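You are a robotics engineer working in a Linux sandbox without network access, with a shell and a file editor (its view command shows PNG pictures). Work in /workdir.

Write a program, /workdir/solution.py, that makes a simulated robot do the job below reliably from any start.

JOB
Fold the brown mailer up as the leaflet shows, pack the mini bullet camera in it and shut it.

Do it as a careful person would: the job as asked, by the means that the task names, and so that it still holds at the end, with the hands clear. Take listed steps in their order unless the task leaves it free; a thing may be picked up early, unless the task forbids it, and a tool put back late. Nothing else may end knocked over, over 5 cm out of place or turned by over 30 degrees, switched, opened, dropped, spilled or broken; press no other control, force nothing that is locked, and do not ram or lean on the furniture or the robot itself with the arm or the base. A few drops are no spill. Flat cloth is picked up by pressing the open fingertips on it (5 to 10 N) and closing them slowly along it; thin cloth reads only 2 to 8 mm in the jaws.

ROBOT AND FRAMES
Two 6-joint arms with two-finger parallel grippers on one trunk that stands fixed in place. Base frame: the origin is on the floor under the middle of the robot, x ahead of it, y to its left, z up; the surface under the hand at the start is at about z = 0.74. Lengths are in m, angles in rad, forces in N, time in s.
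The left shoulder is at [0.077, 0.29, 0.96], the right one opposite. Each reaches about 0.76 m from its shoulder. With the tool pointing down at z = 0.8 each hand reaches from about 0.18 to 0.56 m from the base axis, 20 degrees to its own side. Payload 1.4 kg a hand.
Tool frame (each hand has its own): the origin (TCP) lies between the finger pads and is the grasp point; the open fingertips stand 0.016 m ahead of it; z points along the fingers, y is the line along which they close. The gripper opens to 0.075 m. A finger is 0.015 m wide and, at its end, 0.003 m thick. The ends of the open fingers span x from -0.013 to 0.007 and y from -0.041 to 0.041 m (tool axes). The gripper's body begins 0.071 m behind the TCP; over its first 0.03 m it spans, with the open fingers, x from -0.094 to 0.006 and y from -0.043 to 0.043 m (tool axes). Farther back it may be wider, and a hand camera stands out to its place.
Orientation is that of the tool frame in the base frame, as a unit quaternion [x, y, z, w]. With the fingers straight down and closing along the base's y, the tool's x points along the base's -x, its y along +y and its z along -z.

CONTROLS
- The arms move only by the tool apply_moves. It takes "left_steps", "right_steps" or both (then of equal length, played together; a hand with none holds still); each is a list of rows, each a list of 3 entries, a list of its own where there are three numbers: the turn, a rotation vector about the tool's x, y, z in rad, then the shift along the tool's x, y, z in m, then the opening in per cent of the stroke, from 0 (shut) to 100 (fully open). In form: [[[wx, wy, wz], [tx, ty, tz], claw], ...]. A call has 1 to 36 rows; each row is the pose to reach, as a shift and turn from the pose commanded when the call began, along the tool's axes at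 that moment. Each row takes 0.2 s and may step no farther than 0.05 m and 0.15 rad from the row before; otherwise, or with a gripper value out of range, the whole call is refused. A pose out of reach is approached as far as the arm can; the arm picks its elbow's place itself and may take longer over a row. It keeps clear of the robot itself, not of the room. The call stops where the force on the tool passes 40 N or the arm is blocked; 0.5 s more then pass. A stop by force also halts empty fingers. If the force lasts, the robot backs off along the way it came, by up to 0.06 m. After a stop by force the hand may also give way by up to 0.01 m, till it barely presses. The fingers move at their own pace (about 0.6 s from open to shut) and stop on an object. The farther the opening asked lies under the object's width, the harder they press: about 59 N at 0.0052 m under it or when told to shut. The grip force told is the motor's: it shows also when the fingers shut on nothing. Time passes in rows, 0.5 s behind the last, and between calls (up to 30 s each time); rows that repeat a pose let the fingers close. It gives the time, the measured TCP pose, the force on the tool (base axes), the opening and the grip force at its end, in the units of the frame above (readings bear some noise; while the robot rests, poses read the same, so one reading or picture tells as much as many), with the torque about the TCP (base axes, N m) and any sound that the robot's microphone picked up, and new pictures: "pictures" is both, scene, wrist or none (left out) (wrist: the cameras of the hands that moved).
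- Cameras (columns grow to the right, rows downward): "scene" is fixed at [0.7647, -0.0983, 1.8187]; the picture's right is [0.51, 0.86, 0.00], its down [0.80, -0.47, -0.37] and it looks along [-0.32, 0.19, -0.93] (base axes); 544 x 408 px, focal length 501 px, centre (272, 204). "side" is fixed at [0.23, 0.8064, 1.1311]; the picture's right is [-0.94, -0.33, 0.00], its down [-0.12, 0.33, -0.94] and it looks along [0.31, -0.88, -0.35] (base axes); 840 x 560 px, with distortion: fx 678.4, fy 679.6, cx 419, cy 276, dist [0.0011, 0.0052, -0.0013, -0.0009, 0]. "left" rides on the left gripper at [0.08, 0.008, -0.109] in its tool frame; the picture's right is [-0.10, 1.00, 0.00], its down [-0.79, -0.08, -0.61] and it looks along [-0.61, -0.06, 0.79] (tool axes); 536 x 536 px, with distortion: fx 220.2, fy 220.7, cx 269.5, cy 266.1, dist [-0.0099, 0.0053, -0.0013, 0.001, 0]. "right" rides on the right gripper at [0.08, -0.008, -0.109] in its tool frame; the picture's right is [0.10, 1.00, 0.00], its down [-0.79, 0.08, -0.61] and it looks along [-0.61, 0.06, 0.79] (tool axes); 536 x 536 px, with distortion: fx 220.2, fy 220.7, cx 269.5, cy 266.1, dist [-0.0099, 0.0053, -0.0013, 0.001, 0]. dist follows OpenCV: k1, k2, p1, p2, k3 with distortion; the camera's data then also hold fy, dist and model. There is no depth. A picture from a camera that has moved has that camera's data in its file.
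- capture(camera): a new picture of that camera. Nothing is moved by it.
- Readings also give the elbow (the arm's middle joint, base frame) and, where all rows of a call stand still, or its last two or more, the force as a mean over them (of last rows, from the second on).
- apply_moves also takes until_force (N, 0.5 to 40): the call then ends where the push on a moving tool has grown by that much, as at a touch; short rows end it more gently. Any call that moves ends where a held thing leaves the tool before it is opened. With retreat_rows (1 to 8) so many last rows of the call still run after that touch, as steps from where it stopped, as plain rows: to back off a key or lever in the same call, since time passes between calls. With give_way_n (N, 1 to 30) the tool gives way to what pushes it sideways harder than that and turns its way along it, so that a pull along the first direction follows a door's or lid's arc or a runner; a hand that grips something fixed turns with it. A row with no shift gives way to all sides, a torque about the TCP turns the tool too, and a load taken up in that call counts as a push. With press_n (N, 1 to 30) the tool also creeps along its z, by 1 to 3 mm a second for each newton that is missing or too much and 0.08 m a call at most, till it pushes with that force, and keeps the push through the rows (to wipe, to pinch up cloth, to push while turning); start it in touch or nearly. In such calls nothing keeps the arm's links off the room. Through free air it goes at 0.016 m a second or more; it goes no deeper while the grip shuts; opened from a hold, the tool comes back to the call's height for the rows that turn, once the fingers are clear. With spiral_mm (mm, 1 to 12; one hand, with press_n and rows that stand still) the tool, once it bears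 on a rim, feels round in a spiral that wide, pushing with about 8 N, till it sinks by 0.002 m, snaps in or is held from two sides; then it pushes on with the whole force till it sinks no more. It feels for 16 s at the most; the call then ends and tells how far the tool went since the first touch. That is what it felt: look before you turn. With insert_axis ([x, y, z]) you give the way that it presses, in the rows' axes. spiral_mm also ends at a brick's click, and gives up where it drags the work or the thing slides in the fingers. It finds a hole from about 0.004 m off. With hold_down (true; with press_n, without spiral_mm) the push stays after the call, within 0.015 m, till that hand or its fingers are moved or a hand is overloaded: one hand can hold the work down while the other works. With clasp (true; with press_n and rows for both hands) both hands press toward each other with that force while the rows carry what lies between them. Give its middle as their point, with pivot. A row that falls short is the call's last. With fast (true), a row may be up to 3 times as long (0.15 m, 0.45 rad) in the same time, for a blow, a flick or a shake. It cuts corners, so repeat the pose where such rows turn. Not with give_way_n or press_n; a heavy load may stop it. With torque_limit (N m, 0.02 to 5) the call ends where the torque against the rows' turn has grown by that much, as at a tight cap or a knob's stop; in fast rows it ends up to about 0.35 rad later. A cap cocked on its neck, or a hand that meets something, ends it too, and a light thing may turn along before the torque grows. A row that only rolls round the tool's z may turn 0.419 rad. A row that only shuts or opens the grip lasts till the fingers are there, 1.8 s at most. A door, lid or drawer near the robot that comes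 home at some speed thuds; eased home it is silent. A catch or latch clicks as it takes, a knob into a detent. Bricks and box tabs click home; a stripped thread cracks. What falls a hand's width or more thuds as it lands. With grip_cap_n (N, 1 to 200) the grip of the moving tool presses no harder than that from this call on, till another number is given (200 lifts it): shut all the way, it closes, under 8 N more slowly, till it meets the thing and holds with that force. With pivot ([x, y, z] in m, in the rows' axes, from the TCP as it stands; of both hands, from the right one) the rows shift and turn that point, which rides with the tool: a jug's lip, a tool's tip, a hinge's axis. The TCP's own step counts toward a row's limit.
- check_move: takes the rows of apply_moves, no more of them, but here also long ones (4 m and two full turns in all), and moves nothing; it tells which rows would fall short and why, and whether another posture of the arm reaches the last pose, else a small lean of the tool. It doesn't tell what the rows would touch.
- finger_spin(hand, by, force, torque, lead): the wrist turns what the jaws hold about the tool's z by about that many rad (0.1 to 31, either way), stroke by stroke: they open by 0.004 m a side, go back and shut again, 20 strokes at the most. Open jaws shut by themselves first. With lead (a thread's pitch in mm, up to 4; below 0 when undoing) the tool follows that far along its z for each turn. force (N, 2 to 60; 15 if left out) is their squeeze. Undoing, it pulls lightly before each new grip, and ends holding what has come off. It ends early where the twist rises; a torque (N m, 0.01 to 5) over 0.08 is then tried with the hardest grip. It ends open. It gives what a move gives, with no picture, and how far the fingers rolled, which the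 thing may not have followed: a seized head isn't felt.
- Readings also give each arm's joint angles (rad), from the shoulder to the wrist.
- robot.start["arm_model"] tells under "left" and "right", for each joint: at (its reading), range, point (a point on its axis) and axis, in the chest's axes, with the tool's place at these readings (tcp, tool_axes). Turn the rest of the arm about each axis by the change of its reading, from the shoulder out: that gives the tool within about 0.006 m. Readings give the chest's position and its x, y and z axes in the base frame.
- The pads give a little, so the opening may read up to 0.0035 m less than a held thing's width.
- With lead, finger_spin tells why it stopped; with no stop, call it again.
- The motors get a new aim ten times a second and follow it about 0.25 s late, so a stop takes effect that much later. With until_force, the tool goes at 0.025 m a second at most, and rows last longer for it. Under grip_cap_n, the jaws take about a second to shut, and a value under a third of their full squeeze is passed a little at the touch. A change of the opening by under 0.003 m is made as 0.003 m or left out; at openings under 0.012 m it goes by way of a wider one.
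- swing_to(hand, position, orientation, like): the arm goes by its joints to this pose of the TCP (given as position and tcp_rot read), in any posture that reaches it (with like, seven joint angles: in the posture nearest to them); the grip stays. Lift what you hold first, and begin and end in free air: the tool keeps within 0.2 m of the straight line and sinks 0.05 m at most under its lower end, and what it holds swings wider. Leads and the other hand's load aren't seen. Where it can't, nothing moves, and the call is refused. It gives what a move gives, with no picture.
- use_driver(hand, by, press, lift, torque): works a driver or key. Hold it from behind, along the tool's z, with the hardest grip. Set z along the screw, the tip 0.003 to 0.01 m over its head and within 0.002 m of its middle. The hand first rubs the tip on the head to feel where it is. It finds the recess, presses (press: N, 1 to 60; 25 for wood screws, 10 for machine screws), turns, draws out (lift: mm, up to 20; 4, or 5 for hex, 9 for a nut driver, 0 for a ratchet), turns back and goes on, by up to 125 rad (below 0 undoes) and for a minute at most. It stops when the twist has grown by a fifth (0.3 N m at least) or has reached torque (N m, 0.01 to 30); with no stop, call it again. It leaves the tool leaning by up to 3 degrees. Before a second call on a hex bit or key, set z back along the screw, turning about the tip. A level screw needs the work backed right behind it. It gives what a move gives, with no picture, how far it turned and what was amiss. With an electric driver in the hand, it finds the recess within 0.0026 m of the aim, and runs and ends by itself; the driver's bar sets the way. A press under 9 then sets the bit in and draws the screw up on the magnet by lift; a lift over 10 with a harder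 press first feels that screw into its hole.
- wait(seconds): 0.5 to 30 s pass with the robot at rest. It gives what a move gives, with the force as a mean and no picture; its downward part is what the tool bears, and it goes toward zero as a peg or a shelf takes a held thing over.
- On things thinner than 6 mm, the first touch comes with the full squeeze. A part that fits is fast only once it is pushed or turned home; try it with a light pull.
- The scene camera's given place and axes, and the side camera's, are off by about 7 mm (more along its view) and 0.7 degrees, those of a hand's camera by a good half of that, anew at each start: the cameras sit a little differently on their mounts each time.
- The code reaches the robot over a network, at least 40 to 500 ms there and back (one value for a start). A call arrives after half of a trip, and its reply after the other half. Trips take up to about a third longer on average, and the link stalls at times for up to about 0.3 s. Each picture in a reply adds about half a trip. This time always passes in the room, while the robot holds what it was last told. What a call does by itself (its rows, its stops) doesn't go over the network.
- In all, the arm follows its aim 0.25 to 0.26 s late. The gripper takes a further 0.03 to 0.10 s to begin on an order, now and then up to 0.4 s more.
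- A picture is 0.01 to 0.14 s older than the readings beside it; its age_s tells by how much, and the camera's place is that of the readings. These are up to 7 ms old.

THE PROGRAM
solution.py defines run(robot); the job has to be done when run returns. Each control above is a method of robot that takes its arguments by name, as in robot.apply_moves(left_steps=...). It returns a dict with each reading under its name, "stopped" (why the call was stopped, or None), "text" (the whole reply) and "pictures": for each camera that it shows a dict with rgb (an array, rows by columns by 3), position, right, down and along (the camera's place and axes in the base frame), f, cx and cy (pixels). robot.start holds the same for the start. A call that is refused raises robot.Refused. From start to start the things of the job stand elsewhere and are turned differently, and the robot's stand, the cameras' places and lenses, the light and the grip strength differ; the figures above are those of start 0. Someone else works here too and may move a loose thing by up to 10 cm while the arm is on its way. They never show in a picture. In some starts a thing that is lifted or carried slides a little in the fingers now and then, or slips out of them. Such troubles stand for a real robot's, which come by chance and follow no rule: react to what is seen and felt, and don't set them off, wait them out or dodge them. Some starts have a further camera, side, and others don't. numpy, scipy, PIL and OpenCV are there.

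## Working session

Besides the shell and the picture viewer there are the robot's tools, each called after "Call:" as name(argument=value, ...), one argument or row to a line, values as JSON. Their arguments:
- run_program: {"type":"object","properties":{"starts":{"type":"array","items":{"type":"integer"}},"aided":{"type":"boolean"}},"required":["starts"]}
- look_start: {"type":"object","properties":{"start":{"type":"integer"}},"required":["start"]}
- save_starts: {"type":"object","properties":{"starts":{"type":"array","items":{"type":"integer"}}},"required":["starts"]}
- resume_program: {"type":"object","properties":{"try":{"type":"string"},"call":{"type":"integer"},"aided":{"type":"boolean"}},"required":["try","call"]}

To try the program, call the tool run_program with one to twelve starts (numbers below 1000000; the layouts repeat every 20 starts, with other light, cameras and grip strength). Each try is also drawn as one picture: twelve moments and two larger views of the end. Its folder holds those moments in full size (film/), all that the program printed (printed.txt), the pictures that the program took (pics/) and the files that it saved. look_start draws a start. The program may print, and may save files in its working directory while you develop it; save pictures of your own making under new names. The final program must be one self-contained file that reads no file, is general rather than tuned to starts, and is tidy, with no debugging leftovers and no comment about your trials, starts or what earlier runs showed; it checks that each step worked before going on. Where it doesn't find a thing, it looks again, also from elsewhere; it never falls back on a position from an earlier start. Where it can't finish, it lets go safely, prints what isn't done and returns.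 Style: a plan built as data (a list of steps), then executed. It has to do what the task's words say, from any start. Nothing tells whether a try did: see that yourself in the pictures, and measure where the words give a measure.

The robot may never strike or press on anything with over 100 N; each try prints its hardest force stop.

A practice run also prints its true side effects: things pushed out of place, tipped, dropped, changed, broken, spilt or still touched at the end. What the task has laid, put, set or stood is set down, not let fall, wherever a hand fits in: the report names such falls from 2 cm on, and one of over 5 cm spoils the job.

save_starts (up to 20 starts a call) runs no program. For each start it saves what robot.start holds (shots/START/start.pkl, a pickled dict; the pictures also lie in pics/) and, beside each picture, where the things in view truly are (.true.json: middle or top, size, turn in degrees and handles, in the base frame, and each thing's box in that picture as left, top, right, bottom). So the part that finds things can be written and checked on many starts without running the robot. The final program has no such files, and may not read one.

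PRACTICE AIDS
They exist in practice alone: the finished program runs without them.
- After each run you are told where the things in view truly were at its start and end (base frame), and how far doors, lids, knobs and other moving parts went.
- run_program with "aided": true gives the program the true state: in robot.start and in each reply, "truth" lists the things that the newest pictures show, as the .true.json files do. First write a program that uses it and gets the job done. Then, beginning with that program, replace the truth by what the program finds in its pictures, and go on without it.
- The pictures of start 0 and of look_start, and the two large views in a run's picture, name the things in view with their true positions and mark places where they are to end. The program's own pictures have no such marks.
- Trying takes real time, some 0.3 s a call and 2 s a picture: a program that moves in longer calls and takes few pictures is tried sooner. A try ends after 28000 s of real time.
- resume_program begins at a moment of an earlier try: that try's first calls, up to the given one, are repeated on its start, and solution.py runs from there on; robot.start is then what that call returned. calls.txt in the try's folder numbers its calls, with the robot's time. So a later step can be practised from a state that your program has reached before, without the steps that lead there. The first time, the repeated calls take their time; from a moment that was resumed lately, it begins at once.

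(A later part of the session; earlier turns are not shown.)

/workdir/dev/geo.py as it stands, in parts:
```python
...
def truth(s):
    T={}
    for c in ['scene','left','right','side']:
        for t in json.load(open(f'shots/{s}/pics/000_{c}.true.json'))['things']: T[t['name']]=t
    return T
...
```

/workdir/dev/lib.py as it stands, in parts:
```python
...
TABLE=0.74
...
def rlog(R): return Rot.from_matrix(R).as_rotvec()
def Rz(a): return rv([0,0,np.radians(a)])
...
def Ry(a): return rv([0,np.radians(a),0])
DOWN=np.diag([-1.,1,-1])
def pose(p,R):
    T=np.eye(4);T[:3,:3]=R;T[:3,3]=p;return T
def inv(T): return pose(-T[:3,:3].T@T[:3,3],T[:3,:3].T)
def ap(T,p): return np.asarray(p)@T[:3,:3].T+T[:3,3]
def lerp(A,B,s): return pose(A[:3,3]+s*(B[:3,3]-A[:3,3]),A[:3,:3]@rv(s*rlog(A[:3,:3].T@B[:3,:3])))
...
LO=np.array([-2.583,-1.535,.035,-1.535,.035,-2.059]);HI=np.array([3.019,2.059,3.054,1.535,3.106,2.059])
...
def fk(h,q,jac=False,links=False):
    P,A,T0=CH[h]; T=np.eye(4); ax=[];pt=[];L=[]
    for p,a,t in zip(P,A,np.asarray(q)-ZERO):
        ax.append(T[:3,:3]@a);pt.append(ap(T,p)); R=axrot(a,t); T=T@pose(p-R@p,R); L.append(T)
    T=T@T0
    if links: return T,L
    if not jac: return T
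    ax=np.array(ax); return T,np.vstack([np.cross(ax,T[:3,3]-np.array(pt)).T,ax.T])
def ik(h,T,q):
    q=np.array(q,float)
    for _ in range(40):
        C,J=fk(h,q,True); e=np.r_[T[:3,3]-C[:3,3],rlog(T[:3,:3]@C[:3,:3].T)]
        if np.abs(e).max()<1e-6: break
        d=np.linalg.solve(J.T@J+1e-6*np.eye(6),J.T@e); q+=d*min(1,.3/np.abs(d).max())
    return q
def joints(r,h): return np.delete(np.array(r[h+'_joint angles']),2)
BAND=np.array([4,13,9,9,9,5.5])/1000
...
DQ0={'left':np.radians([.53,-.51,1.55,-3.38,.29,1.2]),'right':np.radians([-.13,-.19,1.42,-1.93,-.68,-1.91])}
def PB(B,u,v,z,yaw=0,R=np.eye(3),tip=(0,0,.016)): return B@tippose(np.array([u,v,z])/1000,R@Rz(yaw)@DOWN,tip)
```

```bash
cd /workdir; cat dev/lib.py; cat dev/e8.py; cat dev/mk.sh
```

```text
import numpy as np, pickle, json, cv2
from scipy.spatial.transform import Rotation as Rot, Slerp
np.set_printoptions(precision=4, suppress=True, linewidth=170)
TABLE=0.74
def rv(v): return Rot.from_rotvec(np.asarray(v,float)).as_matrix()
def rlog(R): return Rot.from_matrix(R).as_rotvec()
def Rz(a): return rv([0,0,np.radians(a)])
def Rx(a): return rv([np.radians(a),0,0])
def Ry(a): return rv([0,np.radians(a),0])
DOWN=np.diag([-1.,1,-1])
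def pose(p,R):
    T=np.eye(4);T[:3,:3]=R;T[:3,3]=p;return T
def inv(T): return pose(-T[:3,:3].T@T[:3,3],T[:3,:3].T)
def ap(T,p): return np.asarray(p)@T[:3,:3].T+T[:3,3]
def lerp(A,B,s): return pose(A[:3,3]+s*(B[:3,3]-A[:3,3]),A[:3,:3]@rv(s*rlog(A[:3,:3].T@B[:3,:3])))
def tippose(p,R,tip): return pose(np.asarray(p)-R@np.asarray(tip),R)
class Bot:
    def __init__(s,robot,state=None):
        s.r=robot; s.last=robot.start; s.n=0; s.truth={}; s.log=[]
        s.cmd={h:s.read(h) for h in('left','right')}
        s.claw={h:100. for h in s.cmd}
        s.note(robot.start)
    def read(s,h): return pose(s.last[h+'_position'],Rot.from_quat(s.last[h+'_tcp_rot']).as_matrix())
    def note(s,r):
        if 'left_position' in r: s.last=r
        for t in r.get('truth') or []: s.truth[t['name'].replace('brown mailer ','')]=t
    def angles(s): return {k:round(t['now']) for k,t in s.truth.items() if 'now' in t and abs(t['now'])>0.5}
    def box(s):
        t=s.truth['brown mailer']; return pose([*t['centre'][:2],TABLE],Rz(t['yaw']+90))
    def go(s,step=0.03,turn=0.12,hold=1,show=True,**kw):
        W={h:kw.pop(h) for h in('left','right') if h in kw}
        W={h:[(w if isinstance(w,tuple) else (w,None)) for w in (v if isinstance(v,list) else [v])] for h,v in W.items()}
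        cur={h:(s.cmd[h],s.claw[h]) for h in W}; rows={h:[] for h in W}
        for i in range(max(map(len,W.values()))):
            nx={}
            for h in W:
                T,c=W[h][min(i,len(W[h])-1)]; nx[h]=(cur[h][0] if T is None else T,cur[h][1] if c is None else c)
            n=max(max(np.linalg.norm(nx[h][0][:3,3]-cur[h][0][:3,3])/step,np.linalg.norm(rlog(cur[h][0][:3,:3].T@nx[h][0][:3,:3]))/turn,1) for h in W); n=int(np.ceil(n-1e-6))
            for h in W: rows[h]+=[(lerp(cur[h][0],nx[h][0],(k+1)/n),nx[h][1]) for k in range(n)]
            cur=nx
        for h in W: rows[h]+=[cur[h]]*hold
        N=len(next(iter(rows.values()))); pics=kw.pop('pictures',None)
        for a in range(0,N,36):
            arg=dict(kw)
            for h in W:
                I=inv(s.cmd[h]); arg[h+'_steps']=[[rlog((I@T)[:3,:3]).tolist(),(I@T)[:3,3].tolist(),float(c)] for T,c in rows[h][a:a+36]]
            if pics and a+36>=N: arg['pictures']=pics
            r=s.r.apply_moves(**arg); s.note(r); s.n+=1
            for h in W: s.cmd[h],s.claw[h]=rows[h][a:a+36][-1]
            if r['stopped']:
                print('STOP',r['stopped'])
                for h in W: s.cmd[h]=s.read(h)
                break
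        if show:
            for h in W: s.show(h)
        return r
    def show(s,h):
        T=s.read(h);C=s.cmd[h]
        print(s.n,h,'t',s.last['t'],'p',T[:3,3],'err',np.round((T[:3,3]-C[:3,3])*1000,1),np.round(np.degrees(rlog(T[:3,:3]@C[:3,:3].T)),1),'F',s.last[h+'_contact_force'],'w',s.last[h+'_width'])
    def cap(s,c):
        r=s.r.capture(camera=c); s.note(r); s.n+=1; return r
# ---- kinematics (own convention: 6 joints, readings without the dummy)
ZERO=np.array([0,0,np.pi/2,np.pi/2,np.pi/2,0])
LO=np.array([-2.583,-1.535,.035,-1.535,.035,-2.059]);HI=np.array([3.019,2.059,3.054,1.535,3.106,2.059])
def chain(h):
    s=1 if h=='left' else -1
    P=np.array([[.06,.3,.919],[.08,.3,.96],[.08,.3,1.224],[.325,.3,1.284],[.3645,.3,1.21],[.325,.3,1.1747]])*[1,s,1]
    A=np.array([[0,0,-s],[0,1,0],[0,1,0],[0,1,0],[s,0,0],[0,0,s]],float)
    return P,A,pose([.281,.3*s,1.0437],DOWN)
CH={h:chain(h) for h in('left','right')}
def axrot(a,t):
    K=np.array([[0,-a[2],a[1]],[a[2],0,-a[0]],[-a[1],a[0],0]]); return np.eye(3)+np.sin(t)*K+(1-np.cos(t))*K@K
def fk(h,q,jac=False,links=False):
    P,A,T0=CH[h]; T=np.eye(4); ax=[];pt=[];L=[]
    for p,a,t in zip(P,A,np.asarray(q)-ZERO):
        ax.append(T[:3,:3]@a);pt.append(ap(T,p)); R=axrot(a,t); T=T@pose(p-R@p,R); L.append(T)
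    T=T@T0
    if links: return T,L
    if not jac: return T
    ax=np.array(ax); return T,np.vstack([np.cross(ax,T[:3,3]-np.array(pt)).T,ax.T])
def ik(h,T,q):
    q=np.array(q,float)
    for _ in range(40):
        C,J=fk(h,q,True); e=np.r_[T[:3,3]-C[:3,3],rlog(T[:3,:3]@C[:3,:3].T)]
        if np.abs(e).max()<1e-6: break
        d=np.linalg.solve(J.T@J+1e-6*np.eye(6),J.T@e); q+=d*min(1,.3/np.abs(d).max())
    return q
def joints(r,h): return np.delete(np.array(r[h+'_joint angles']),2)
BAND=np.array([4,13,9,9,9,5.5])/1000
class Bot2(Bot):
    def __init__(s,robot,dq=None):
        super().__init__(robot)
        s.dq=dq or {h:np.zeros(6) for h in s.cmd}
        s.q={h:ik(h,s.cmd[h],joints(s.last,h)) for h in s.cmd}; s.s={h:np.zeros(6) for h in s.cmd}
        s.aim={h:fk(h,s.q[h]+s.dq[h]) for h in s.cmd}
    def save(s): pickle.dump((s.cmd,s.claw,s.dq,s.q,s.s,s.aim,s.truth,s.n,getattr(s,'B',None)),open('state%d.pkl'%s.n,'wb')); print('saved',s.n)
    def load(s,f): s.cmd,s.claw,s.dq,s.q,s.s,s.aim,s.truth,s.n,s.B=pickle.load(open(f,'rb'))
    def true(s,h): return fk(h,ik(h,s.read(h),joints(s.last,h))+s.dq[h])
    def go(s,step=0.03,turn=0.12,hold=1,show=True,**kw):
        W={h:kw.pop(h) for h in('left','right') if h in kw}
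        W={h:[(w if isinstance(w,tuple) else (w,None)) for w in (v if isinstance(v,list) else [v])] for h,v in W.items()}
        cur={h:(s.aim[h],s.claw[h]) for h in W}; rows={h:[] for h in W}
        for i in range(max(map(len,W.values()))):
            nx={}
            for h in W:
                T,c=W[h][min(i,len(W[h])-1)]; nx[h]=(cur[h][0] if T is None else T,cur[h][1] if c is None else c)
            n=max(max(np.linalg.norm(nx[h][0][:3,3]-cur[h][0][:3,3])/step,np.linalg.norm(rlog(cur[h][0][:3,:3].T@nx[h][0][:3,:3]))/turn,1) for h in W); n=int(np.ceil(n-1e-6))
            for h in W: rows[h]+=[(lerp(cur[h][0],nx[h][0],(k+1)/n),nx[h][1]) for k in range(n)]
            cur=nx
        out={}
        for h in W:
            rows[h]+=[cur[h]]*hold; out[h]=[]
            for T,c in rows[h]:
                q=ik(h,T,s.q[h]+s.dq[h])-s.dq[h]
                s.s[h]=np.clip(s.s[h]+(q-s.q[h])/.002,-1,1); s.q[h]=q; qc=q+BAND*s.s[h]
                if (qc<LO).any() or (qc>HI).any() or qc[2]<.4: raise Exception('reach %s %s %s'%(h,qc,T[:3,3]))
                out[h].append((fk(h,qc),c))
            s.aim[h]=cur[h][0]
        N=len(next(iter(rows.values()))); pics=kw.pop('pictures',None)
        for a in range(0,N,36):
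            arg=dict(kw)
            for h in W:
                I=inv(s.cmd[h]); arg[h+'_steps']=[[rlog((I@T)[:3,:3]).tolist(),(I@T)[:3,3].tolist(),float(c)] for T,c in out[h][a:a+36]]
            if pics and a+36>=N: arg['pictures']=pics
            r=s.r.apply_moves(**arg); s.note(r); s.n+=1
            for h in W: s.cmd[h],s.claw[h]=out[h][a:a+36][-1]
            x=[l for l in r['text'].split('\n') if not l.startswith(('left_','right_','t:','chest')) and 'joints allow' not in l]
            if x: print('NOTE',x)
            if r['stopped'] or 'out of reach' in r['text']: raise Exception('lost command')
        if show:
            for h in W: s.show(h)
        return r
    def show(s,h):
        I=inv(s.B); T=I@s.true(h); C=I@s.aim[h]; tip=[0,0,.016]
        print(s.n,h[0],'tip',np.round(ap(T,tip)*1000,1),'err',np.round((ap(T,tip)-ap(C,tip))*1000,1),'F',np.round(I[:3,:3]@s.last[h+'_contact_force'],1),'w',s.last[h+'_width'],s.angles() if 'truth' in s.last and s.last['truth'] else '')
DQ0={'left':np.radians([.53,-.51,1.55,-3.38,.29,1.2]),'right':np.radians([-.13,-.19,1.42,-1.93,-.68,-1.91])}
def PB(B,u,v,z,yaw=0,R=np.eye(3),tip=(0,0,.016)): return B@tippose(np.array([u,v,z])/1000,R@Rz(yaw)@DOWN,tip)
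def run(robot):
    b=Bot2(robot,DQ0); b.B=b.box()
    P=lambda *a,**k:PB(b.B,*a,**k)
    for i in range(3):
        d=np.array([.358,.04])-b.B[:2,3]
        if np.linalg.norm(d)<.006: break
        N=pose([*(d+.012*d/np.linalg.norm(d)),0],np.eye(3))@b.B
        b.go(left=[(P(0,0,15,-30),0),P(0,0,-8,-30),PB(N,0,0,-8,-30),PB(N,0,0,15,-30)],step=.01,show=False,pictures='wrist'); b.B=b.box(); print(b.B[:2,3])
    Q=lambda u,z,l:P(u,72,z,-90,Ry(-l))
    b.go(left=[P(0,60,60,-30),Q(-135,40,10)],show=False)
    b.go(right=[(P(-15,-32,30,0,Rx(25)),0),P(-15,-32,0,0,Rx(25)),P(-15,-32,-55,0,Rx(25))],step=.01)
    b.go(left=Q(-130,-26,20),step=.008,show=False); b.save()
    for u,z,l in [(-105,-26,35),(-92,-18,35),(-85,-5,35),(-78,8,35),(-68,20,35),(-55,30,35),(-40,36,30)]:
        b.go(left=Q(u,z,l),step=.005,hold=3,pictures='wrist'); print(b.B[:3,:3].T@b.last['left_mean force'])
    b.cap('side')
    if b.angles().get('front wall',0)<5: return
    b.save()
    for u in (-40,-28,-16):
        b.go(left=Q(u,36,30),step=.006,pictures='wrist')
        b.go(left=Q(-110,25,30),step=.01,pictures='wrist')
    robot.wait(seconds=20)
    b.cap('left'); print(b.angles())
#!/bin/bash
cd /workdir; cat dev/lib.py "$@" > solution.py; python3 -m py_compile solution.py
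```

View /workdir/start0/pics/000_scene.png

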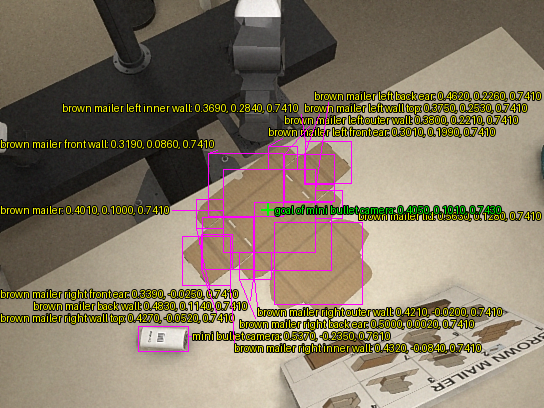

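View /workdir/start0/pics/000_side.png

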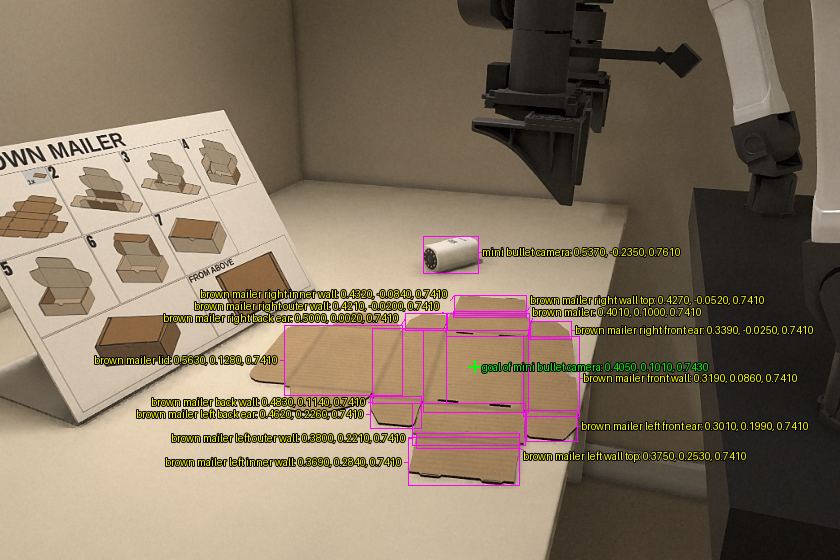

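```bash
cd /workdir; python3 - <<'E'
s=open('dev/lib.py').read()
a=s.index('class Bot:'); b=s.index('# ---- kinematics'); c=s.index('class Bot2')
new=s[:a]+s[b:c]+'''
KP=np.array([80,80,80,10,10,10.])
TIP=np.array([-.003,0,.016])
class W:
    def __init__(s,T=None,c=None,F=None,at=TIP): s.T,s.c,s.F,s.at=T,c,(np.zeros(3) if F is None else np.array(F,float)),np.array(at,float)
class Bot:
    def __init__(s,robot,dq=None):
        s.r=robot; s.last=robot.start; s.n=0; s.truth={}; s.log=[]; H=('left','right')
        s.cmd={h:s.read(h) for h in H}; s.note(robot.start)
        s.dq=dq or {h:np.zeros(6) for h in H}
        s.q={h:ik(h,s.cmd[h],joints(s.last,h)) for h in H}; s.s={h:np.zeros(6) for h in H}
        s.aim={h:W(fk(h,s.q[h]+s.dq[h]),100.) for h in H}
        if 'brown mailer' in s.truth: s.B=s.box()
    def read(s,h): return pose(s.last[h+'_position'],Rot.from_quat(s.last[h+'_tcp_rot']).as_matrix())
    def note(s,r):
        if 'left_position' in r: s.last=r
        for t in r.get('truth') or []: s.truth[t['name'].replace('brown mailer ','')]=t
    def angles(s): return ' '.join('%s=%d'%(''.join(w[0] for w in k.split()),round(t['now'])) for k,t in s.truth.items() if 'now' in t and abs(t['now'])>0.5)
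    def box(s):
        t=s.truth['brown mailer']; return pose([*t['centre'][:2],TABLE],Rz(t['yaw']+90))
    def save(s): pickle.dump((s.cmd,s.dq,s.q,s.s,{h:vars(w) for h,w in s.aim.items()},s.truth,s.n,s.B),open('state%d.pkl'%s.n,'wb')); print('saved',s.n)
    def load(s,f):
        s.cmd,s.dq,s.q,s.s,aim,s.truth,s.n,s.B=pickle.load(open(f,'rb')); s.aim={h:W(**w) for h,w in aim.items()}
    def true(s,h): return fk(h,ik(h,s.read(h),joints(s.last,h))+s.dq[h])
    def cap(s,c):
        r=s.r.capture(camera=c); s.note(r); s.n+=1; return r
    def wait(s,t):
        r=s.r.wait(seconds=t); s.note(r); s.n+=1; return r
    def go(s,step=0.03,turn=0.12,hold=1,show=True,**kw):
        P={h:kw.pop(h) for h in('left','right') if h in kw}
        P={h:[(w if isinstance(w,W) else W(w)) for w in (v if isinstance(v,list) else [v])] for h,v in P.items()}
        cur={h:s.aim[h] for h in P}; rows={h:[] for h in P}
        for i in range(max(map(len,P.values()))):
            nx={}
            for h in P:
                w=P[h][min(i,len(P[h])-1)]; nx[h]=W(cur[h].T if w.T is None else w.T,cur[h].c if w.c is None else w.c,w.F,w.at)
            n=max(max(np.linalg.norm(nx[h].T[:3,3]-cur[h].T[:3,3])/step,np.linalg.norm(rlog(cur[h].T[:3,:3].T@nx[h].T[:3,:3]))/turn,np.linalg.norm(nx[h].F-cur[h].F)/5,1) for h in P); n=int(np.ceil(n-1e-6))
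            for h in P:
                a,b=cur[h],nx[h]
                rows[h]+=[W(lerp(a.T,b.T,t),b.c,a.F+t*(b.F-a.F),a.at+t*(b.at-a.at)) for t in np.arange(1,n+1)/n]
            cur=nx
        out={}
        for h in P:
            rows[h]+=[cur[h]]*hold; out[h]=[]
            for w in rows[h]:
                q=ik(h,w.T,s.q[h]+s.dq[h]); J=fk(h,q,True)[1]; q=q-s.dq[h]
                s.s[h]=np.clip(s.s[h]+(q-s.q[h])/.002,-1,1); s.q[h]=q
                qc=q+BAND*s.s[h]+J.T@np.r_[w.F,np.cross(w.T[:3,:3]@w.at,w.F)]/KP
                if (qc<LO).any() or (qc>HI).any() or qc[2]<.4: raise Exception('reach %s %s %s'%(h,qc,w.T[:3,3]))
                out[h].append((fk(h,qc),w.c,qc))
            s.aim[h]=cur[h]
        N=len(next(iter(rows.values()))); pics=kw.pop('pictures',None)
        for a in range(0,N,36):
            arg=dict(kw)
            for h in P:
                I=inv(s.cmd[h]); arg[h+'_steps']=[[rlog((I@T)[:3,:3]).tolist(),(I@T)[:3,3].tolist(),float(c)] for T,c,_ in out[h][a:a+36]]
            if pics and a+36>=N: arg['pictures']=pics
            r=s.r.apply_moves(**arg); s.note(r); s.n+=1
            for h in P:
                s.cmd[h]=out[h][a:a+36][-1][0]
                s.log.append((h,out[h][a:a+36][-1][2],{k:v for k,v in r.items() if k not in('pictures','truth')}))
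            x=[l for l in r['text'].split('\\n') if not l.startswith(('left_','right_','t:','chest')) and 'joints allow' not in l]
            if x: print('NOTE',x)
            if r['stopped'] or 'out of reach' in r['text']: raise Exception('lost command')
        if show:
            for h in P: s.show(h)
        return r
    def dump(s): pickle.dump(s.log,open('log.pkl','wb'))
    def show(s,h):
        I=inv(s.B); T=I@s.true(h); C=I@s.aim[h].T; tip=s.aim[h].at; f=lambda v,d=0:' '.join('%.*f'%(d,x) for x in v)
        print(s.n,h[0],'tip',f(ap(T,tip)*1000),'| err',f((ap(T,tip)-ap(C,tip))*1000),'r',f(np.degrees(rlog(T[:3,:3]@C[:3,:3].T))),'| F',f(I[:3,:3]@s.last.get(h+'_mean force',s.last[h+'_contact_force'])),'| w %.1f g %.0f'%(s.last[h+'_width']*1000,s.last[h+'_grip_force']),
              (s.angles()+' box '+f((I@s.box())[:2,3]*1000)+' %.0f'%np.degrees(rlog((I@s.box())[:3,:3])[2])) if s.last.get('truth') else '')
'''+s[s.index('DQ0='):].replace('tip=(0,0,.016)','tip=TIP')
open('dev/lib1.py','w').write(s)
open('dev/lib.py','w').write(new)
E
cat > dev/e10.py <<'E'
def run(robot):
    b=Bot(robot,DQ0)
    P=lambda *a,**k:PB(b.B,*a,**k)
    A=lambda w:np.array([-.003,w/2000,.016])
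    Q=lambda u,z,l,w:P(u,45,z,-90,Ry(l),A(w))
    try:
        b.go(left=[Q(-46,60,-2.2,75),Q(-46,12,-2.2,75)],pictures='wrist')
        b.go(left=W(Q(-46,3,-2.2,75),None,[0,0,-14],[-.003,.01,.016]),step=.005,hold=3,pictures='wrist'); b.cap('side'); b.save()
        b.go(left=W(None,0,[0,0,-14],[-.003,.01,.016]),hold=7,grip_cap_n=10,pictures='wrist'); b.cap('side')
        w=b.last['left_width']*1000; u=-46-(75-w)/2
        for l in (4,10,18,26,34):
            b.go(left=W(Q(u,3,l,w),0,[0,0,-18],A(w)),turn=.05,hold=2,pictures='wrist')
        b.cap('side'); b.save()
        b.go(left=W(None,100,[0,0,-18],A(w)),hold=4,pictures='wrist')
        b.go(left=W(Q(u,50,26,w),100),hold=2,pictures='wrist')
    finally: b.dump()
E
dev/mk.sh dev/e10.py; python3 -c "
exec(open('dev/lib.py').read())
print(Rz(-90)@DOWN)"
```

```text
[[-0.  1.  0.]
 [ 1.  0.  0.]
 [ 0.  0. -1.]]
```

Call:
run_program(
  starts=[0],
  aided=true,
)

```text
start 0: the program ran to its end; ended at 26 s after 13 calls; force stops 0; side effects: none; picture: runs/016_start0/film.png
truly, at the start (base frame, m): brown mailer middle [0.401, 0.1, 0.741], turned -80.0 degrees; mini bullet camera middle [0.537, -0.235, 0.761], turned 145.0 degrees; brown mailer inside top [0.405, 0.101, 0.743], turned -80.0 degrees; brown mailer front wall middle [0.319, 0.086, 0.741], turned to 0.0 degrees (shut 90.0, open 0.0); brown mailer left front ear middle [0.301, 0.199, 0.741], turned to -0.0 degrees (shut 90.0, open 0.0); brown mailer left outer wall middle [0.38, 0.221, 0.741], turned to -0.0 degrees (shut 90.0, open 0.0); brown mailer right front ear middle [0.339, -0.025, 0.741], turned to -0.0 degrees (shut 90.0, open 0.0); brown mailer left wall top middle [0.375, 0.253, 0.741], turned to 0.0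 degrees (shut 90.0, open 0.0); brown mailer back wall middle [0.483, 0.114, 0.741], turned to -0.0 degrees (shut 90.0, open 0.0); brown mailer left inner wall middle [0.369, 0.284, 0.741], turned to 0.0 degrees (shut 90.0, open 0.0); brown mailer right outer wall middle [0.421, -0.02, 0.741], turned to -0.0 degrees (shut 90.0, open 0.0); brown mailer left back ear middle [0.462, 0.226, 0.741], turned to 0.0 degrees (shut 90.0, open 0.0); brown mailer right wall top middle [0.427, -0.052, 0.741], turned to 0.0 degrees (shut 90.0, open 0.0); brown mailer right back ear middle [0.5, 0.002, 0.741], turned to 0.0 degrees (shut 90.0, open 0.0); brown mailer right inner wall middle [0.432, -0.084, 0.741], turned to 0.0 degrees (shut 90.0, open 0.0); brown mailer lid middle [0.563, 0.128, 0.741], turned to -0.0 degrees (shut 90.0, open 0.0)
truly, at the end (base frame, m): brown mailer middle [0.398, 0.1, 0.742], turned -80.0 degrees; mini bullet camera middle [0.537, -0.235, 0.761], turned 145.0 degrees; brown mailer inside top [0.402, 0.1, 0.743], turned -80.0 degrees; brown mailer front wall middle [0.317, 0.086, 0.747], turned to 11.3 degrees (shut 90.0, open 0.0); brown mailer left front ear middle [0.299, 0.198, 0.747], turned to 0.0 degrees (shut 90.0, open 0.0); brown mailer left outer wall middle [0.377, 0.22, 0.742], turned to 0.0 degrees (shut 90.0, open 0.0); brown mailer left wall top middle [0.372, 0.252, 0.742], turned to -0.0 degrees (shut 90.0, open 0.0); brown mailer left inner wall middle [0.367, 0.284, 0.742], turned to -0.0 degrees (shut 90.0, open 0.0); brown mailer right front ear middle [0.337, -0.026, 0.747], turned to 0.0 degrees (shut 90.0, open 0.0); brown mailer back wall middle [0.48, 0.114, 0.742], turned to -0.0 degrees (shut 90.0, open 0.0); brown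 mailer left back ear middle [0.459, 0.225, 0.742], turned to 0.0 degrees (shut 90.0, open 0.0); brown mailer right outer wall middle [0.418, -0.021, 0.742], turned to 0.0 degrees (shut 90.0, open 0.0); brown mailer right wall top middle [0.424, -0.053, 0.742], turned to -0.0 degrees (shut 90.0, open 0.0); brown mailer right back ear middle [0.497, 0.001, 0.742], turned to 0.0 degrees (shut 90.0, open 0.0); brown mailer lid middle [0.56, 0.127, 0.742], turned to 0.0 degrees (shut 90.0, open 0.0); brown mailer left lid wing middle [0.543, 0.229, 0.742], turned to 0.0 degrees (shut 90.0, open 0.0)
truly, parts that move: brown mailer front wall turns from 90 (shut) to 0 (open) degrees: 0 at the start, 0 to 35.3 on the way, 11.3 at the end; brown mailer left front ear turns from 90 (shut) to 0 (open) degrees: -0 at the start, -0 to -0 on the way, 0 at the end; brown mailer left outer wall turns from 90 (shut) to 0 (open) degrees: -0 at the start, -0 to -0 on the way, 0 at the end; brown mailer right front ear turns from 90 (shut) to 0 (open) degrees: -0 at the start, -0 to -0 on the way, 0 at the end; brown mailer left wall top turns from 90 (shut) to 0 (open) degrees: 0 at the start, 0 to 0 on the way, -0 at the end; brown mailer back wall turns from 90 (shut) to 0 (open) degrees: -0 at the start, -0 to -0 on the way, -0 at the end; brown mailer left inner wall turns from 90 (shut) to 0 (open) degrees: 0 at the start, 0 to 0 on the way, -0 at the end; brown mailer right outer wall turns from 90 (shut) to 0 (open) degrees: -0 at the start, -0 to -0 on the way, 0 at the end
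1 l tip -84 45 10 | err -0 0 -0 r 0 0 0 | F -1 -0 2 | w 75.1 g 0  box 0 0 0
2 l tip -80 50 -2 | err -7 5 -4 r 1 1 -0 | F -1 1 13 | w 74.9 g 0  box 0 0 0
saved 3
4 l tip -77 51 -2 | err -4 6 -4 r 1 0 -0 | F -1 1 14 | w 54.4 g 14  box -6 0 0
6 l tip -60 50 -1 | err -4 5 -4 r 2 1 -0 | F -2 2 16 | w 54.4 g 14 fw=6 box -6 0 0
7 l tip -60 50 -1 | err -4 5 -4 r 2 0 -1 | F -3 2 16 | w 54.2 g 13 fw=12 box -6 0 0
8 l tip -59 49 -1 | err -3 4 -4 r 1 0 -1 | F -3 1 17 | w 54.2 g 13 fw=20 box -6 0 0
9 l tip -58 49 -0 | err -2 4 -3 r 1 0 -1 | F -4 2 17 | w 54.2 g 13 fw=28 box -6 0 0
10 l tip -57 48 0 | err -1 3 -3 r 1 -0 -1 | F -5 2 18 | w 54.2 g 13 fw=35 box -6 0 0
saved 11
12 l tip -65 48 5 | err -9 3 2 r 1 2 -0 | F -4 1 18 | w 74.0 g 0 fw=11 box -6 0 0
13 l tip -79 44 59 | err 2 -1 -3 r -1 -0 -0 | F 3 -2 -1 | w 75.1 g 0 fw=11 box -3 1 0
```

```bash
cd /workdir; ls runs/016_start0/pics; cat dev/mont.py; python3 dev/mont.py 2 0.8 runs/016_start0/pics/*side.png runs/016_start0/pics/*10_left.png
```

```text
000_left.json
000_left.png
000_right.json
000_right.png
000_scene.json
000_scene.png
000_side.json
000_side.png
001_left.json
001_left.png
002_left.json
002_left.png
004_side.json
004_side.png
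005_left.json
005_left.png
007_side.json
007_side.png
008_left.json
008_left.png
009_left.json
009_left.png
010_left.json
010_left.png
012_left.json
012_left.png
013_left.json
013_left.png
014_side.json
014_side.png
015_left.json
015_left.png
017_left.json
017_left.png
import sys
from PIL import Image, ImageDraw
def mont(files,out,cols=3,scale=1.0,gamma=0.8):
    ims=[]
    for f in files:
        im=Image.open(f).convert('RGB').point(lambda v:255*(v/255)**gamma)
        if scale!=1: im=im.resize((int(im.width*scale),int(im.height*scale)),Image.LANCZOS)
        ImageDraw.Draw(im).text((4,4),f.split('/')[-1],fill=(255,255,0)); ims.append(im)
    w=max(i.width for i in ims);h=max(i.height for i in ims)
    cols=min(cols,len(ims))
    W=Image.new('RGB',(w*cols,h*((len(ims)+cols-1)//cols)))
    for i,im in enumerate(ims): W.paste(im,((i%cols)*w,(i//cols)*h))
    W.save(out)
if __name__=='__main__': mont(sys.argv[3:],'/workdir/dev/m.png',int(sys.argv[1]),float(sys.argv[2]))
```

View /workdir/dev/m.png

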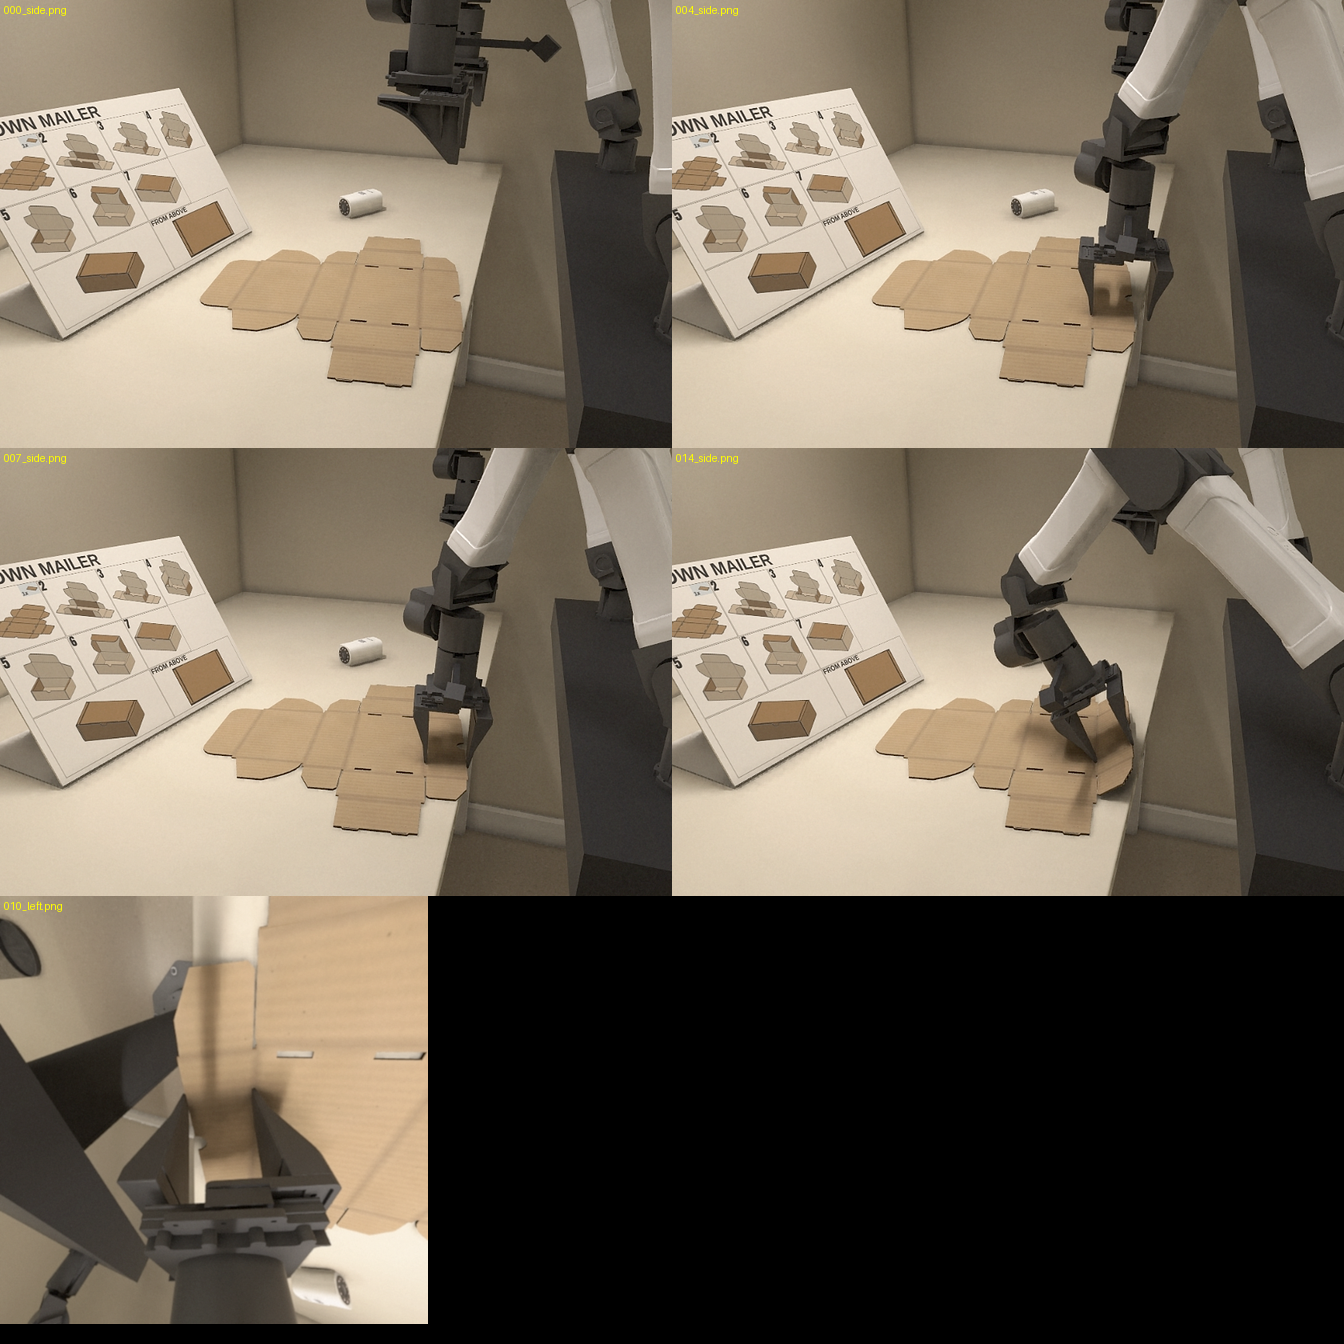

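```bash
cd /workdir; cat > dev/dry.py <<'E'
"""Dry run of solution.py with a mock robot: checks reach and row limits only."""
import sys,os,pickle,json,io,contextlib,numpy as np
os.makedirs('/tmp/dry',exist_ok=True); os.chdir('/tmp/dry')
G={}; exec(open('/workdir/solution.py').read(),G)
st=pickle.load(open('/workdir/shots/%s/start.pkl'%(sys.argv[1] if len(sys.argv)>1 else 0),'rb'))
import glob
tr={}
for f in glob.glob('/workdir/shots/%s/**/*.true.json'%(sys.argv[1] if len(sys.argv)>1 else 0),recursive=True):
    j=json.load(open(f)); j=j if isinstance(j,list) else j.get('things',j)
    for t in j: tr[t['name']]=t
st['truth']=list(tr.values())
class M:
    start=st
    def rep(s):
        r=dict(st); r['text']=''; r['stopped']=None; r['truth']=[]; r['left_width']=r['right_width']=.056; return r
    def apply_moves(s,**k):
        for h in('left','right'):
            p=(np.eye(3),np.zeros(3))
            for w,t,c in k.get(h+'_steps',[]):
                R=G['rv'](w); a=np.linalg.norm(G['rlog'](p[0].T@R)); d=np.linalg.norm(np.array(t)-p[1])
                if a>.15 or d>.05: print('ROW TOO LONG',h,a,d,file=sys.stderr)
                p=(R,np.array(t))
        return s.rep()
    def capture(s,**k): return s.rep()
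    def wait(s,**k): return s.rep()
with contextlib.redirect_stdout(io.StringIO()): G['run'](M())
print('dry ok')
E
cat > dev/e11.py <<'E'
def run(robot):
    b=Bot(robot,DQ0); b.load('/workdir/runs/016_start0/state11.pkl')
    P=lambda *a,**k:PB(b.B,*a,**k)
    A=lambda w:np.array([-.003,w/2000,.016])
    Q=lambda u,z,l,w:P(u,45,z,-90,Ry(l),A(w))
    try:
        w=54.2;u=-56.5
        for l in (45,55):
            b.go(left=W(Q(u,3,l,w),0,[0,0,-14],A(w)),turn=.05,hold=2,pictures='wrist')
        b.go(left=W(Q(u+10,3,55,75),100,[0,0,-6],A(75)),hold=3,pictures='wrist')
        b.go(left=[Q(u+10,12,55,75),Q(u+14,60,20,75),Q(u+14,70,0,75)],hold=2,pictures='wrist')
        b.B=b.box(); b.save()
        b.go(left=[Q(-44,12,0,75),W(Q(-44,3,0,75),100,[0,0,-10],A(75))],hold=2,pictures='wrist')
        b.go(left=W(None,0,[0,0,-10],A(75)),hold=7,pictures='wrist')
        w=b.last['left_width']*1000; u=-44-(75-w)/2
        for l in (20,40):
            b.go(left=W(Q(u,3,l,w),0,[0,0,-14],A(w)),turn=.05,hold=2,pictures='wrist')
        b.go(left=W(Q(u+12,3,40,75),100,[0,0,-6],A(75)),hold=3,pictures='wrist')
        b.go(left=[Q(u+12,12,40,75),Q(u+14,70,0,75)],hold=2,pictures='wrist')
        b.B=b.box(); b.save()
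        b.go(left=[Q(-30,12,0,75),W(Q(-30,3,0,75),100,[0,0,-10],A(75))],hold=2,pictures='wrist')
        b.go(left=W(None,0,[0,0,-10],A(75)),hold=9,pictures='wrist'); b.cap('side'); b.save()
    finally: b.dump()
E
dev/mk.sh dev/e11.py; python3 dev/dry.py; cat runs/016_start0/calls.txt | cut -c1-100
```

```text
1 3.6 s apply_moves
2 5.6 s apply_moves
3 5.8 s capture
4 12.9 s apply_moves
5 13.1 s capture
6 14.8 s apply_moves
7 16.5 s apply_moves
8 18.2 s apply_moves
9 19.9 s apply_moves
10 21.6 s apply_moves
11 21.8 s capture
12 23.7 s apply_moves
13 25.6 s apply_movesTraceback (most recent call last):
  File "/workdir/dev/dry.py", line 26, in <module>
    with contextlib.redirect_stdout(io.StringIO()): G['run'](M())
                                                    ~~~~~~~~^^^^^
  File "<string>", line 127, in run
  File "<string>", line 93, in go
Exception: reach left [ 0.407   1.3775  0.9058  1.5397  1.1321 -1.2521] [0.3333 0.1368 0.7742]
```

```bash
cd /workdir; sed -i 's/for l in (45,55)/for l in (44,)/; s/,55,75)/,44,75)/g' dev/e11.py; dev/mk.sh dev/e11.py; python3 dev/dry.py
```

```text
Traceback (most recent call last):
  File "/workdir/dev/dry.py", line 26, in <module>
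    with contextlib.redirect_stdout(io.StringIO()): G['run'](M())
                                                    ~~~~~~~~^^^^^
  File "<string>", line 129, in run
  File "<string>", line 93, in go
Exception: reach left [ 0.4309  1.1146  1.1438  1.5427  1.1591 -1.1325] [0.3313 0.1364 0.7851]
```

Call:
resume_program(
  try="016_start0",
  call=11,
  aided=true,
)

```text
start 0: the program crashed; ended at 26 s after 2 calls; force stops 0; side effects: mailer is still touched; picture: runs/017_start0/film.png
truly, at the start (base frame, m): brown mailer middle [0.401, 0.1, 0.741], turned -80.0 degrees; mini bullet camera middle [0.537, -0.235, 0.761], turned 145.0 degrees; brown mailer inside top [0.405, 0.101, 0.743], turned -80.0 degrees; brown mailer front wall middle [0.319, 0.086, 0.741], turned to 0.0 degrees (shut 90.0, open 0.0); brown mailer left front ear middle [0.301, 0.199, 0.741], turned to -0.0 degrees (shut 90.0, open 0.0); brown mailer left outer wall middle [0.38, 0.221, 0.741], turned to -0.0 degrees (shut 90.0, open 0.0); brown mailer right front ear middle [0.339, -0.025, 0.741], turned to -0.0 degrees (shut 90.0, open 0.0); brown mailer left wall top middle [0.375, 0.253, 0.741], turned to 0.0 degrees (shut 90.0, open 0.0); brown mailer back wall middle [0.483, 0.114, 0.741], turned to -0.0 degrees (shut 90.0, open 0.0); brown mailer left inner wall middle [0.369, 0.284, 0.741], turned to 0.0 degrees (shut 90.0, open 0.0); brown mailer right outer wall middle [0.421, -0.02, 0.741], turned to -0.0 degrees (shut 90.0, open 0.0); brown mailer left back ear middle [0.462, 0.226, 0.741], turned to 0.0 degrees (shut 90.0, open 0.0); brown mailer right wall top middle [0.427, -0.052, 0.741], turned to 0.0 degrees (shut 90.0, open 0.0); brown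 mailer right back ear middle [0.5, 0.002, 0.741], turned to 0.0 degrees (shut 90.0, open 0.0); brown mailer right inner wall middle [0.432, -0.084, 0.741], turned to 0.0 degrees (shut 90.0, open 0.0); brown mailer lid middle [0.563, 0.128, 0.741], turned to -0.0 degrees (shut 90.0, open 0.0)
truly, at the end (base frame, m): brown mailer middle [0.401, 0.098, 0.742], turned -80.0 degrees; mini bullet camera middle [0.537, -0.235, 0.761], turned 145.0 degrees; brown mailer inside top [0.405, 0.098, 0.743], turned -80.0 degrees; brown mailer front wall middle [0.321, 0.083, 0.751], turned to 18.3 degrees (shut 90.0, open 0.0); brown mailer left front ear middle [0.302, 0.195, 0.75], turned to 0.0 degrees (shut 90.0, open 0.0); brown mailer left outer wall middle [0.379, 0.218, 0.742], turned to 0.0 degrees (shut 90.0, open 0.0); brown mailer left wall top middle [0.373, 0.25, 0.742], turned to -0.0 degrees (shut 90.0, open 0.0); brown mailer left inner wall middle [0.368, 0.281, 0.742], turned to -0.0 degrees (shut 90.0, open 0.0); brown mailer back wall middle [0.483, 0.112, 0.742], turned to -0.0 degrees (shut 90.0, open 0.0); brown mailer left back ear middle [0.461, 0.224, 0.742], turned to 0.0 degrees (shut 90.0, open 0.0); brown mailer right front ear middle [0.342, -0.028, 0.75], turned to 0.0 degrees (shut 90.0, open 0.0); brown mailer right outer wall middle [0.422, -0.023, 0.742], turned to 0.0 degrees (shut 90.0, open 0.0); brown mailer right wall top middle [0.428, -0.055, 0.742], turned to -0.0 degrees (shut 90.0, open 0.0); brown mailer right back ear middle [0.501, 0.0, 0.742], turned to 0.0 degrees (shut 90.0, open 0.0); brown mailer lid middle [0.563, 0.127, 0.742], turned to 0.0 degrees (shut 90.0, open 0.0); brown mailer left lid wing middle [0.545, 0.228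, 0.742], turned to 0.0 degrees (shut 90.0, open 0.0)
truly, parts that move: brown mailer front wall turns from 90 (shut) to 0 (open) degrees: 0 at the start, 0 to 45.2 on the way, 18.3 at the end; brown mailer left front ear turns from 90 (shut) to 0 (open) degrees: -0 at the start, -0 to -0 on the way, 0 at the end; brown mailer left outer wall turns from 90 (shut) to 0 (open) degrees: -0 at the start, -0 to -0 on the way, 0 at the end; brown mailer right front ear turns from 90 (shut) to 0 (open) degrees: -0 at the start, -0 to -0 on the way, 0 at the end; brown mailer left wall top turns from 90 (shut) to 0 (open) degrees: 0 at the start, 0 to 0 on the way, -0 at the end; brown mailer back wall turns from 90 (shut) to 0 (open) degrees: -0 at the start, -0 to -0 on the way, -0 at the end; brown mailer left inner wall turns from 90 (shut) to 0 (open) degrees: 0 at the start, 0 to 0 on the way, -0 at the end; brown mailer right outer wall turns from 90 (shut) to 0 (open) degrees: -0 at the start, -0 to -0 on the way, 0 at the end
12 l tip -56 48 1 | err 0 3 -2 r 1 -0 -1 | F -5 3 14 | w 53.8 g 11 fw=45 box -6 0 0
13 l tip -51 46 3 | err -4 1 -0 r 1 1 -0 | F -3 2 3 | w 74.5 g 0 fw=18 box -0 -2 0
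Traceback (most recent call last):
  File "solution.py", line 129, in run
    b.go(left=[Q(u+10,12,44,75),Q(u+14,60,20,75),Q(u+14,70,0,75)],hold=2,pictures='wrist')
    ~~~~^^^^^^^^^^^^^^^^^^^^^^^^^^^^^^^^^^^^^^^^^^^^^^^^^^^^^^^^^^^^^^^^^^^^^^^^^^^^^^^^^^
  File "solution.py", line 93, in go
    if (qc<LO).any() or (qc>HI).any() or qc[2]<.4: raise Exception('reach %s %s %s'%(h,qc,w.T[:3,3]))
                                                   ^^^^^^^^^^^^^^^^^^^^^^^^^^^^^^^^^^^^^^^^^^^^^^^^^^
Exception: reach left [ 0.4309  1.1146  1.1438  1.5427  1.1591 -1.1325] [0.3313 0.1364 0.7851]
```

```bash
cd /workdir; sed -i 's/\[Q(u+10,12,44,75),Q(u+14,60,20,75),Q(u+14,70,0,75)\]/[Q(u+10,10,38,75),Q(u+14,60,15,75),Q(u+14,70,0,75)]/; s/\[Q(u+12,12,40,75),/[Q(u+12,12,35,75),/' dev/e11.py; dev/mk.sh dev/e11.py; python3 dev/dry.py
```

```text
dry ok
```

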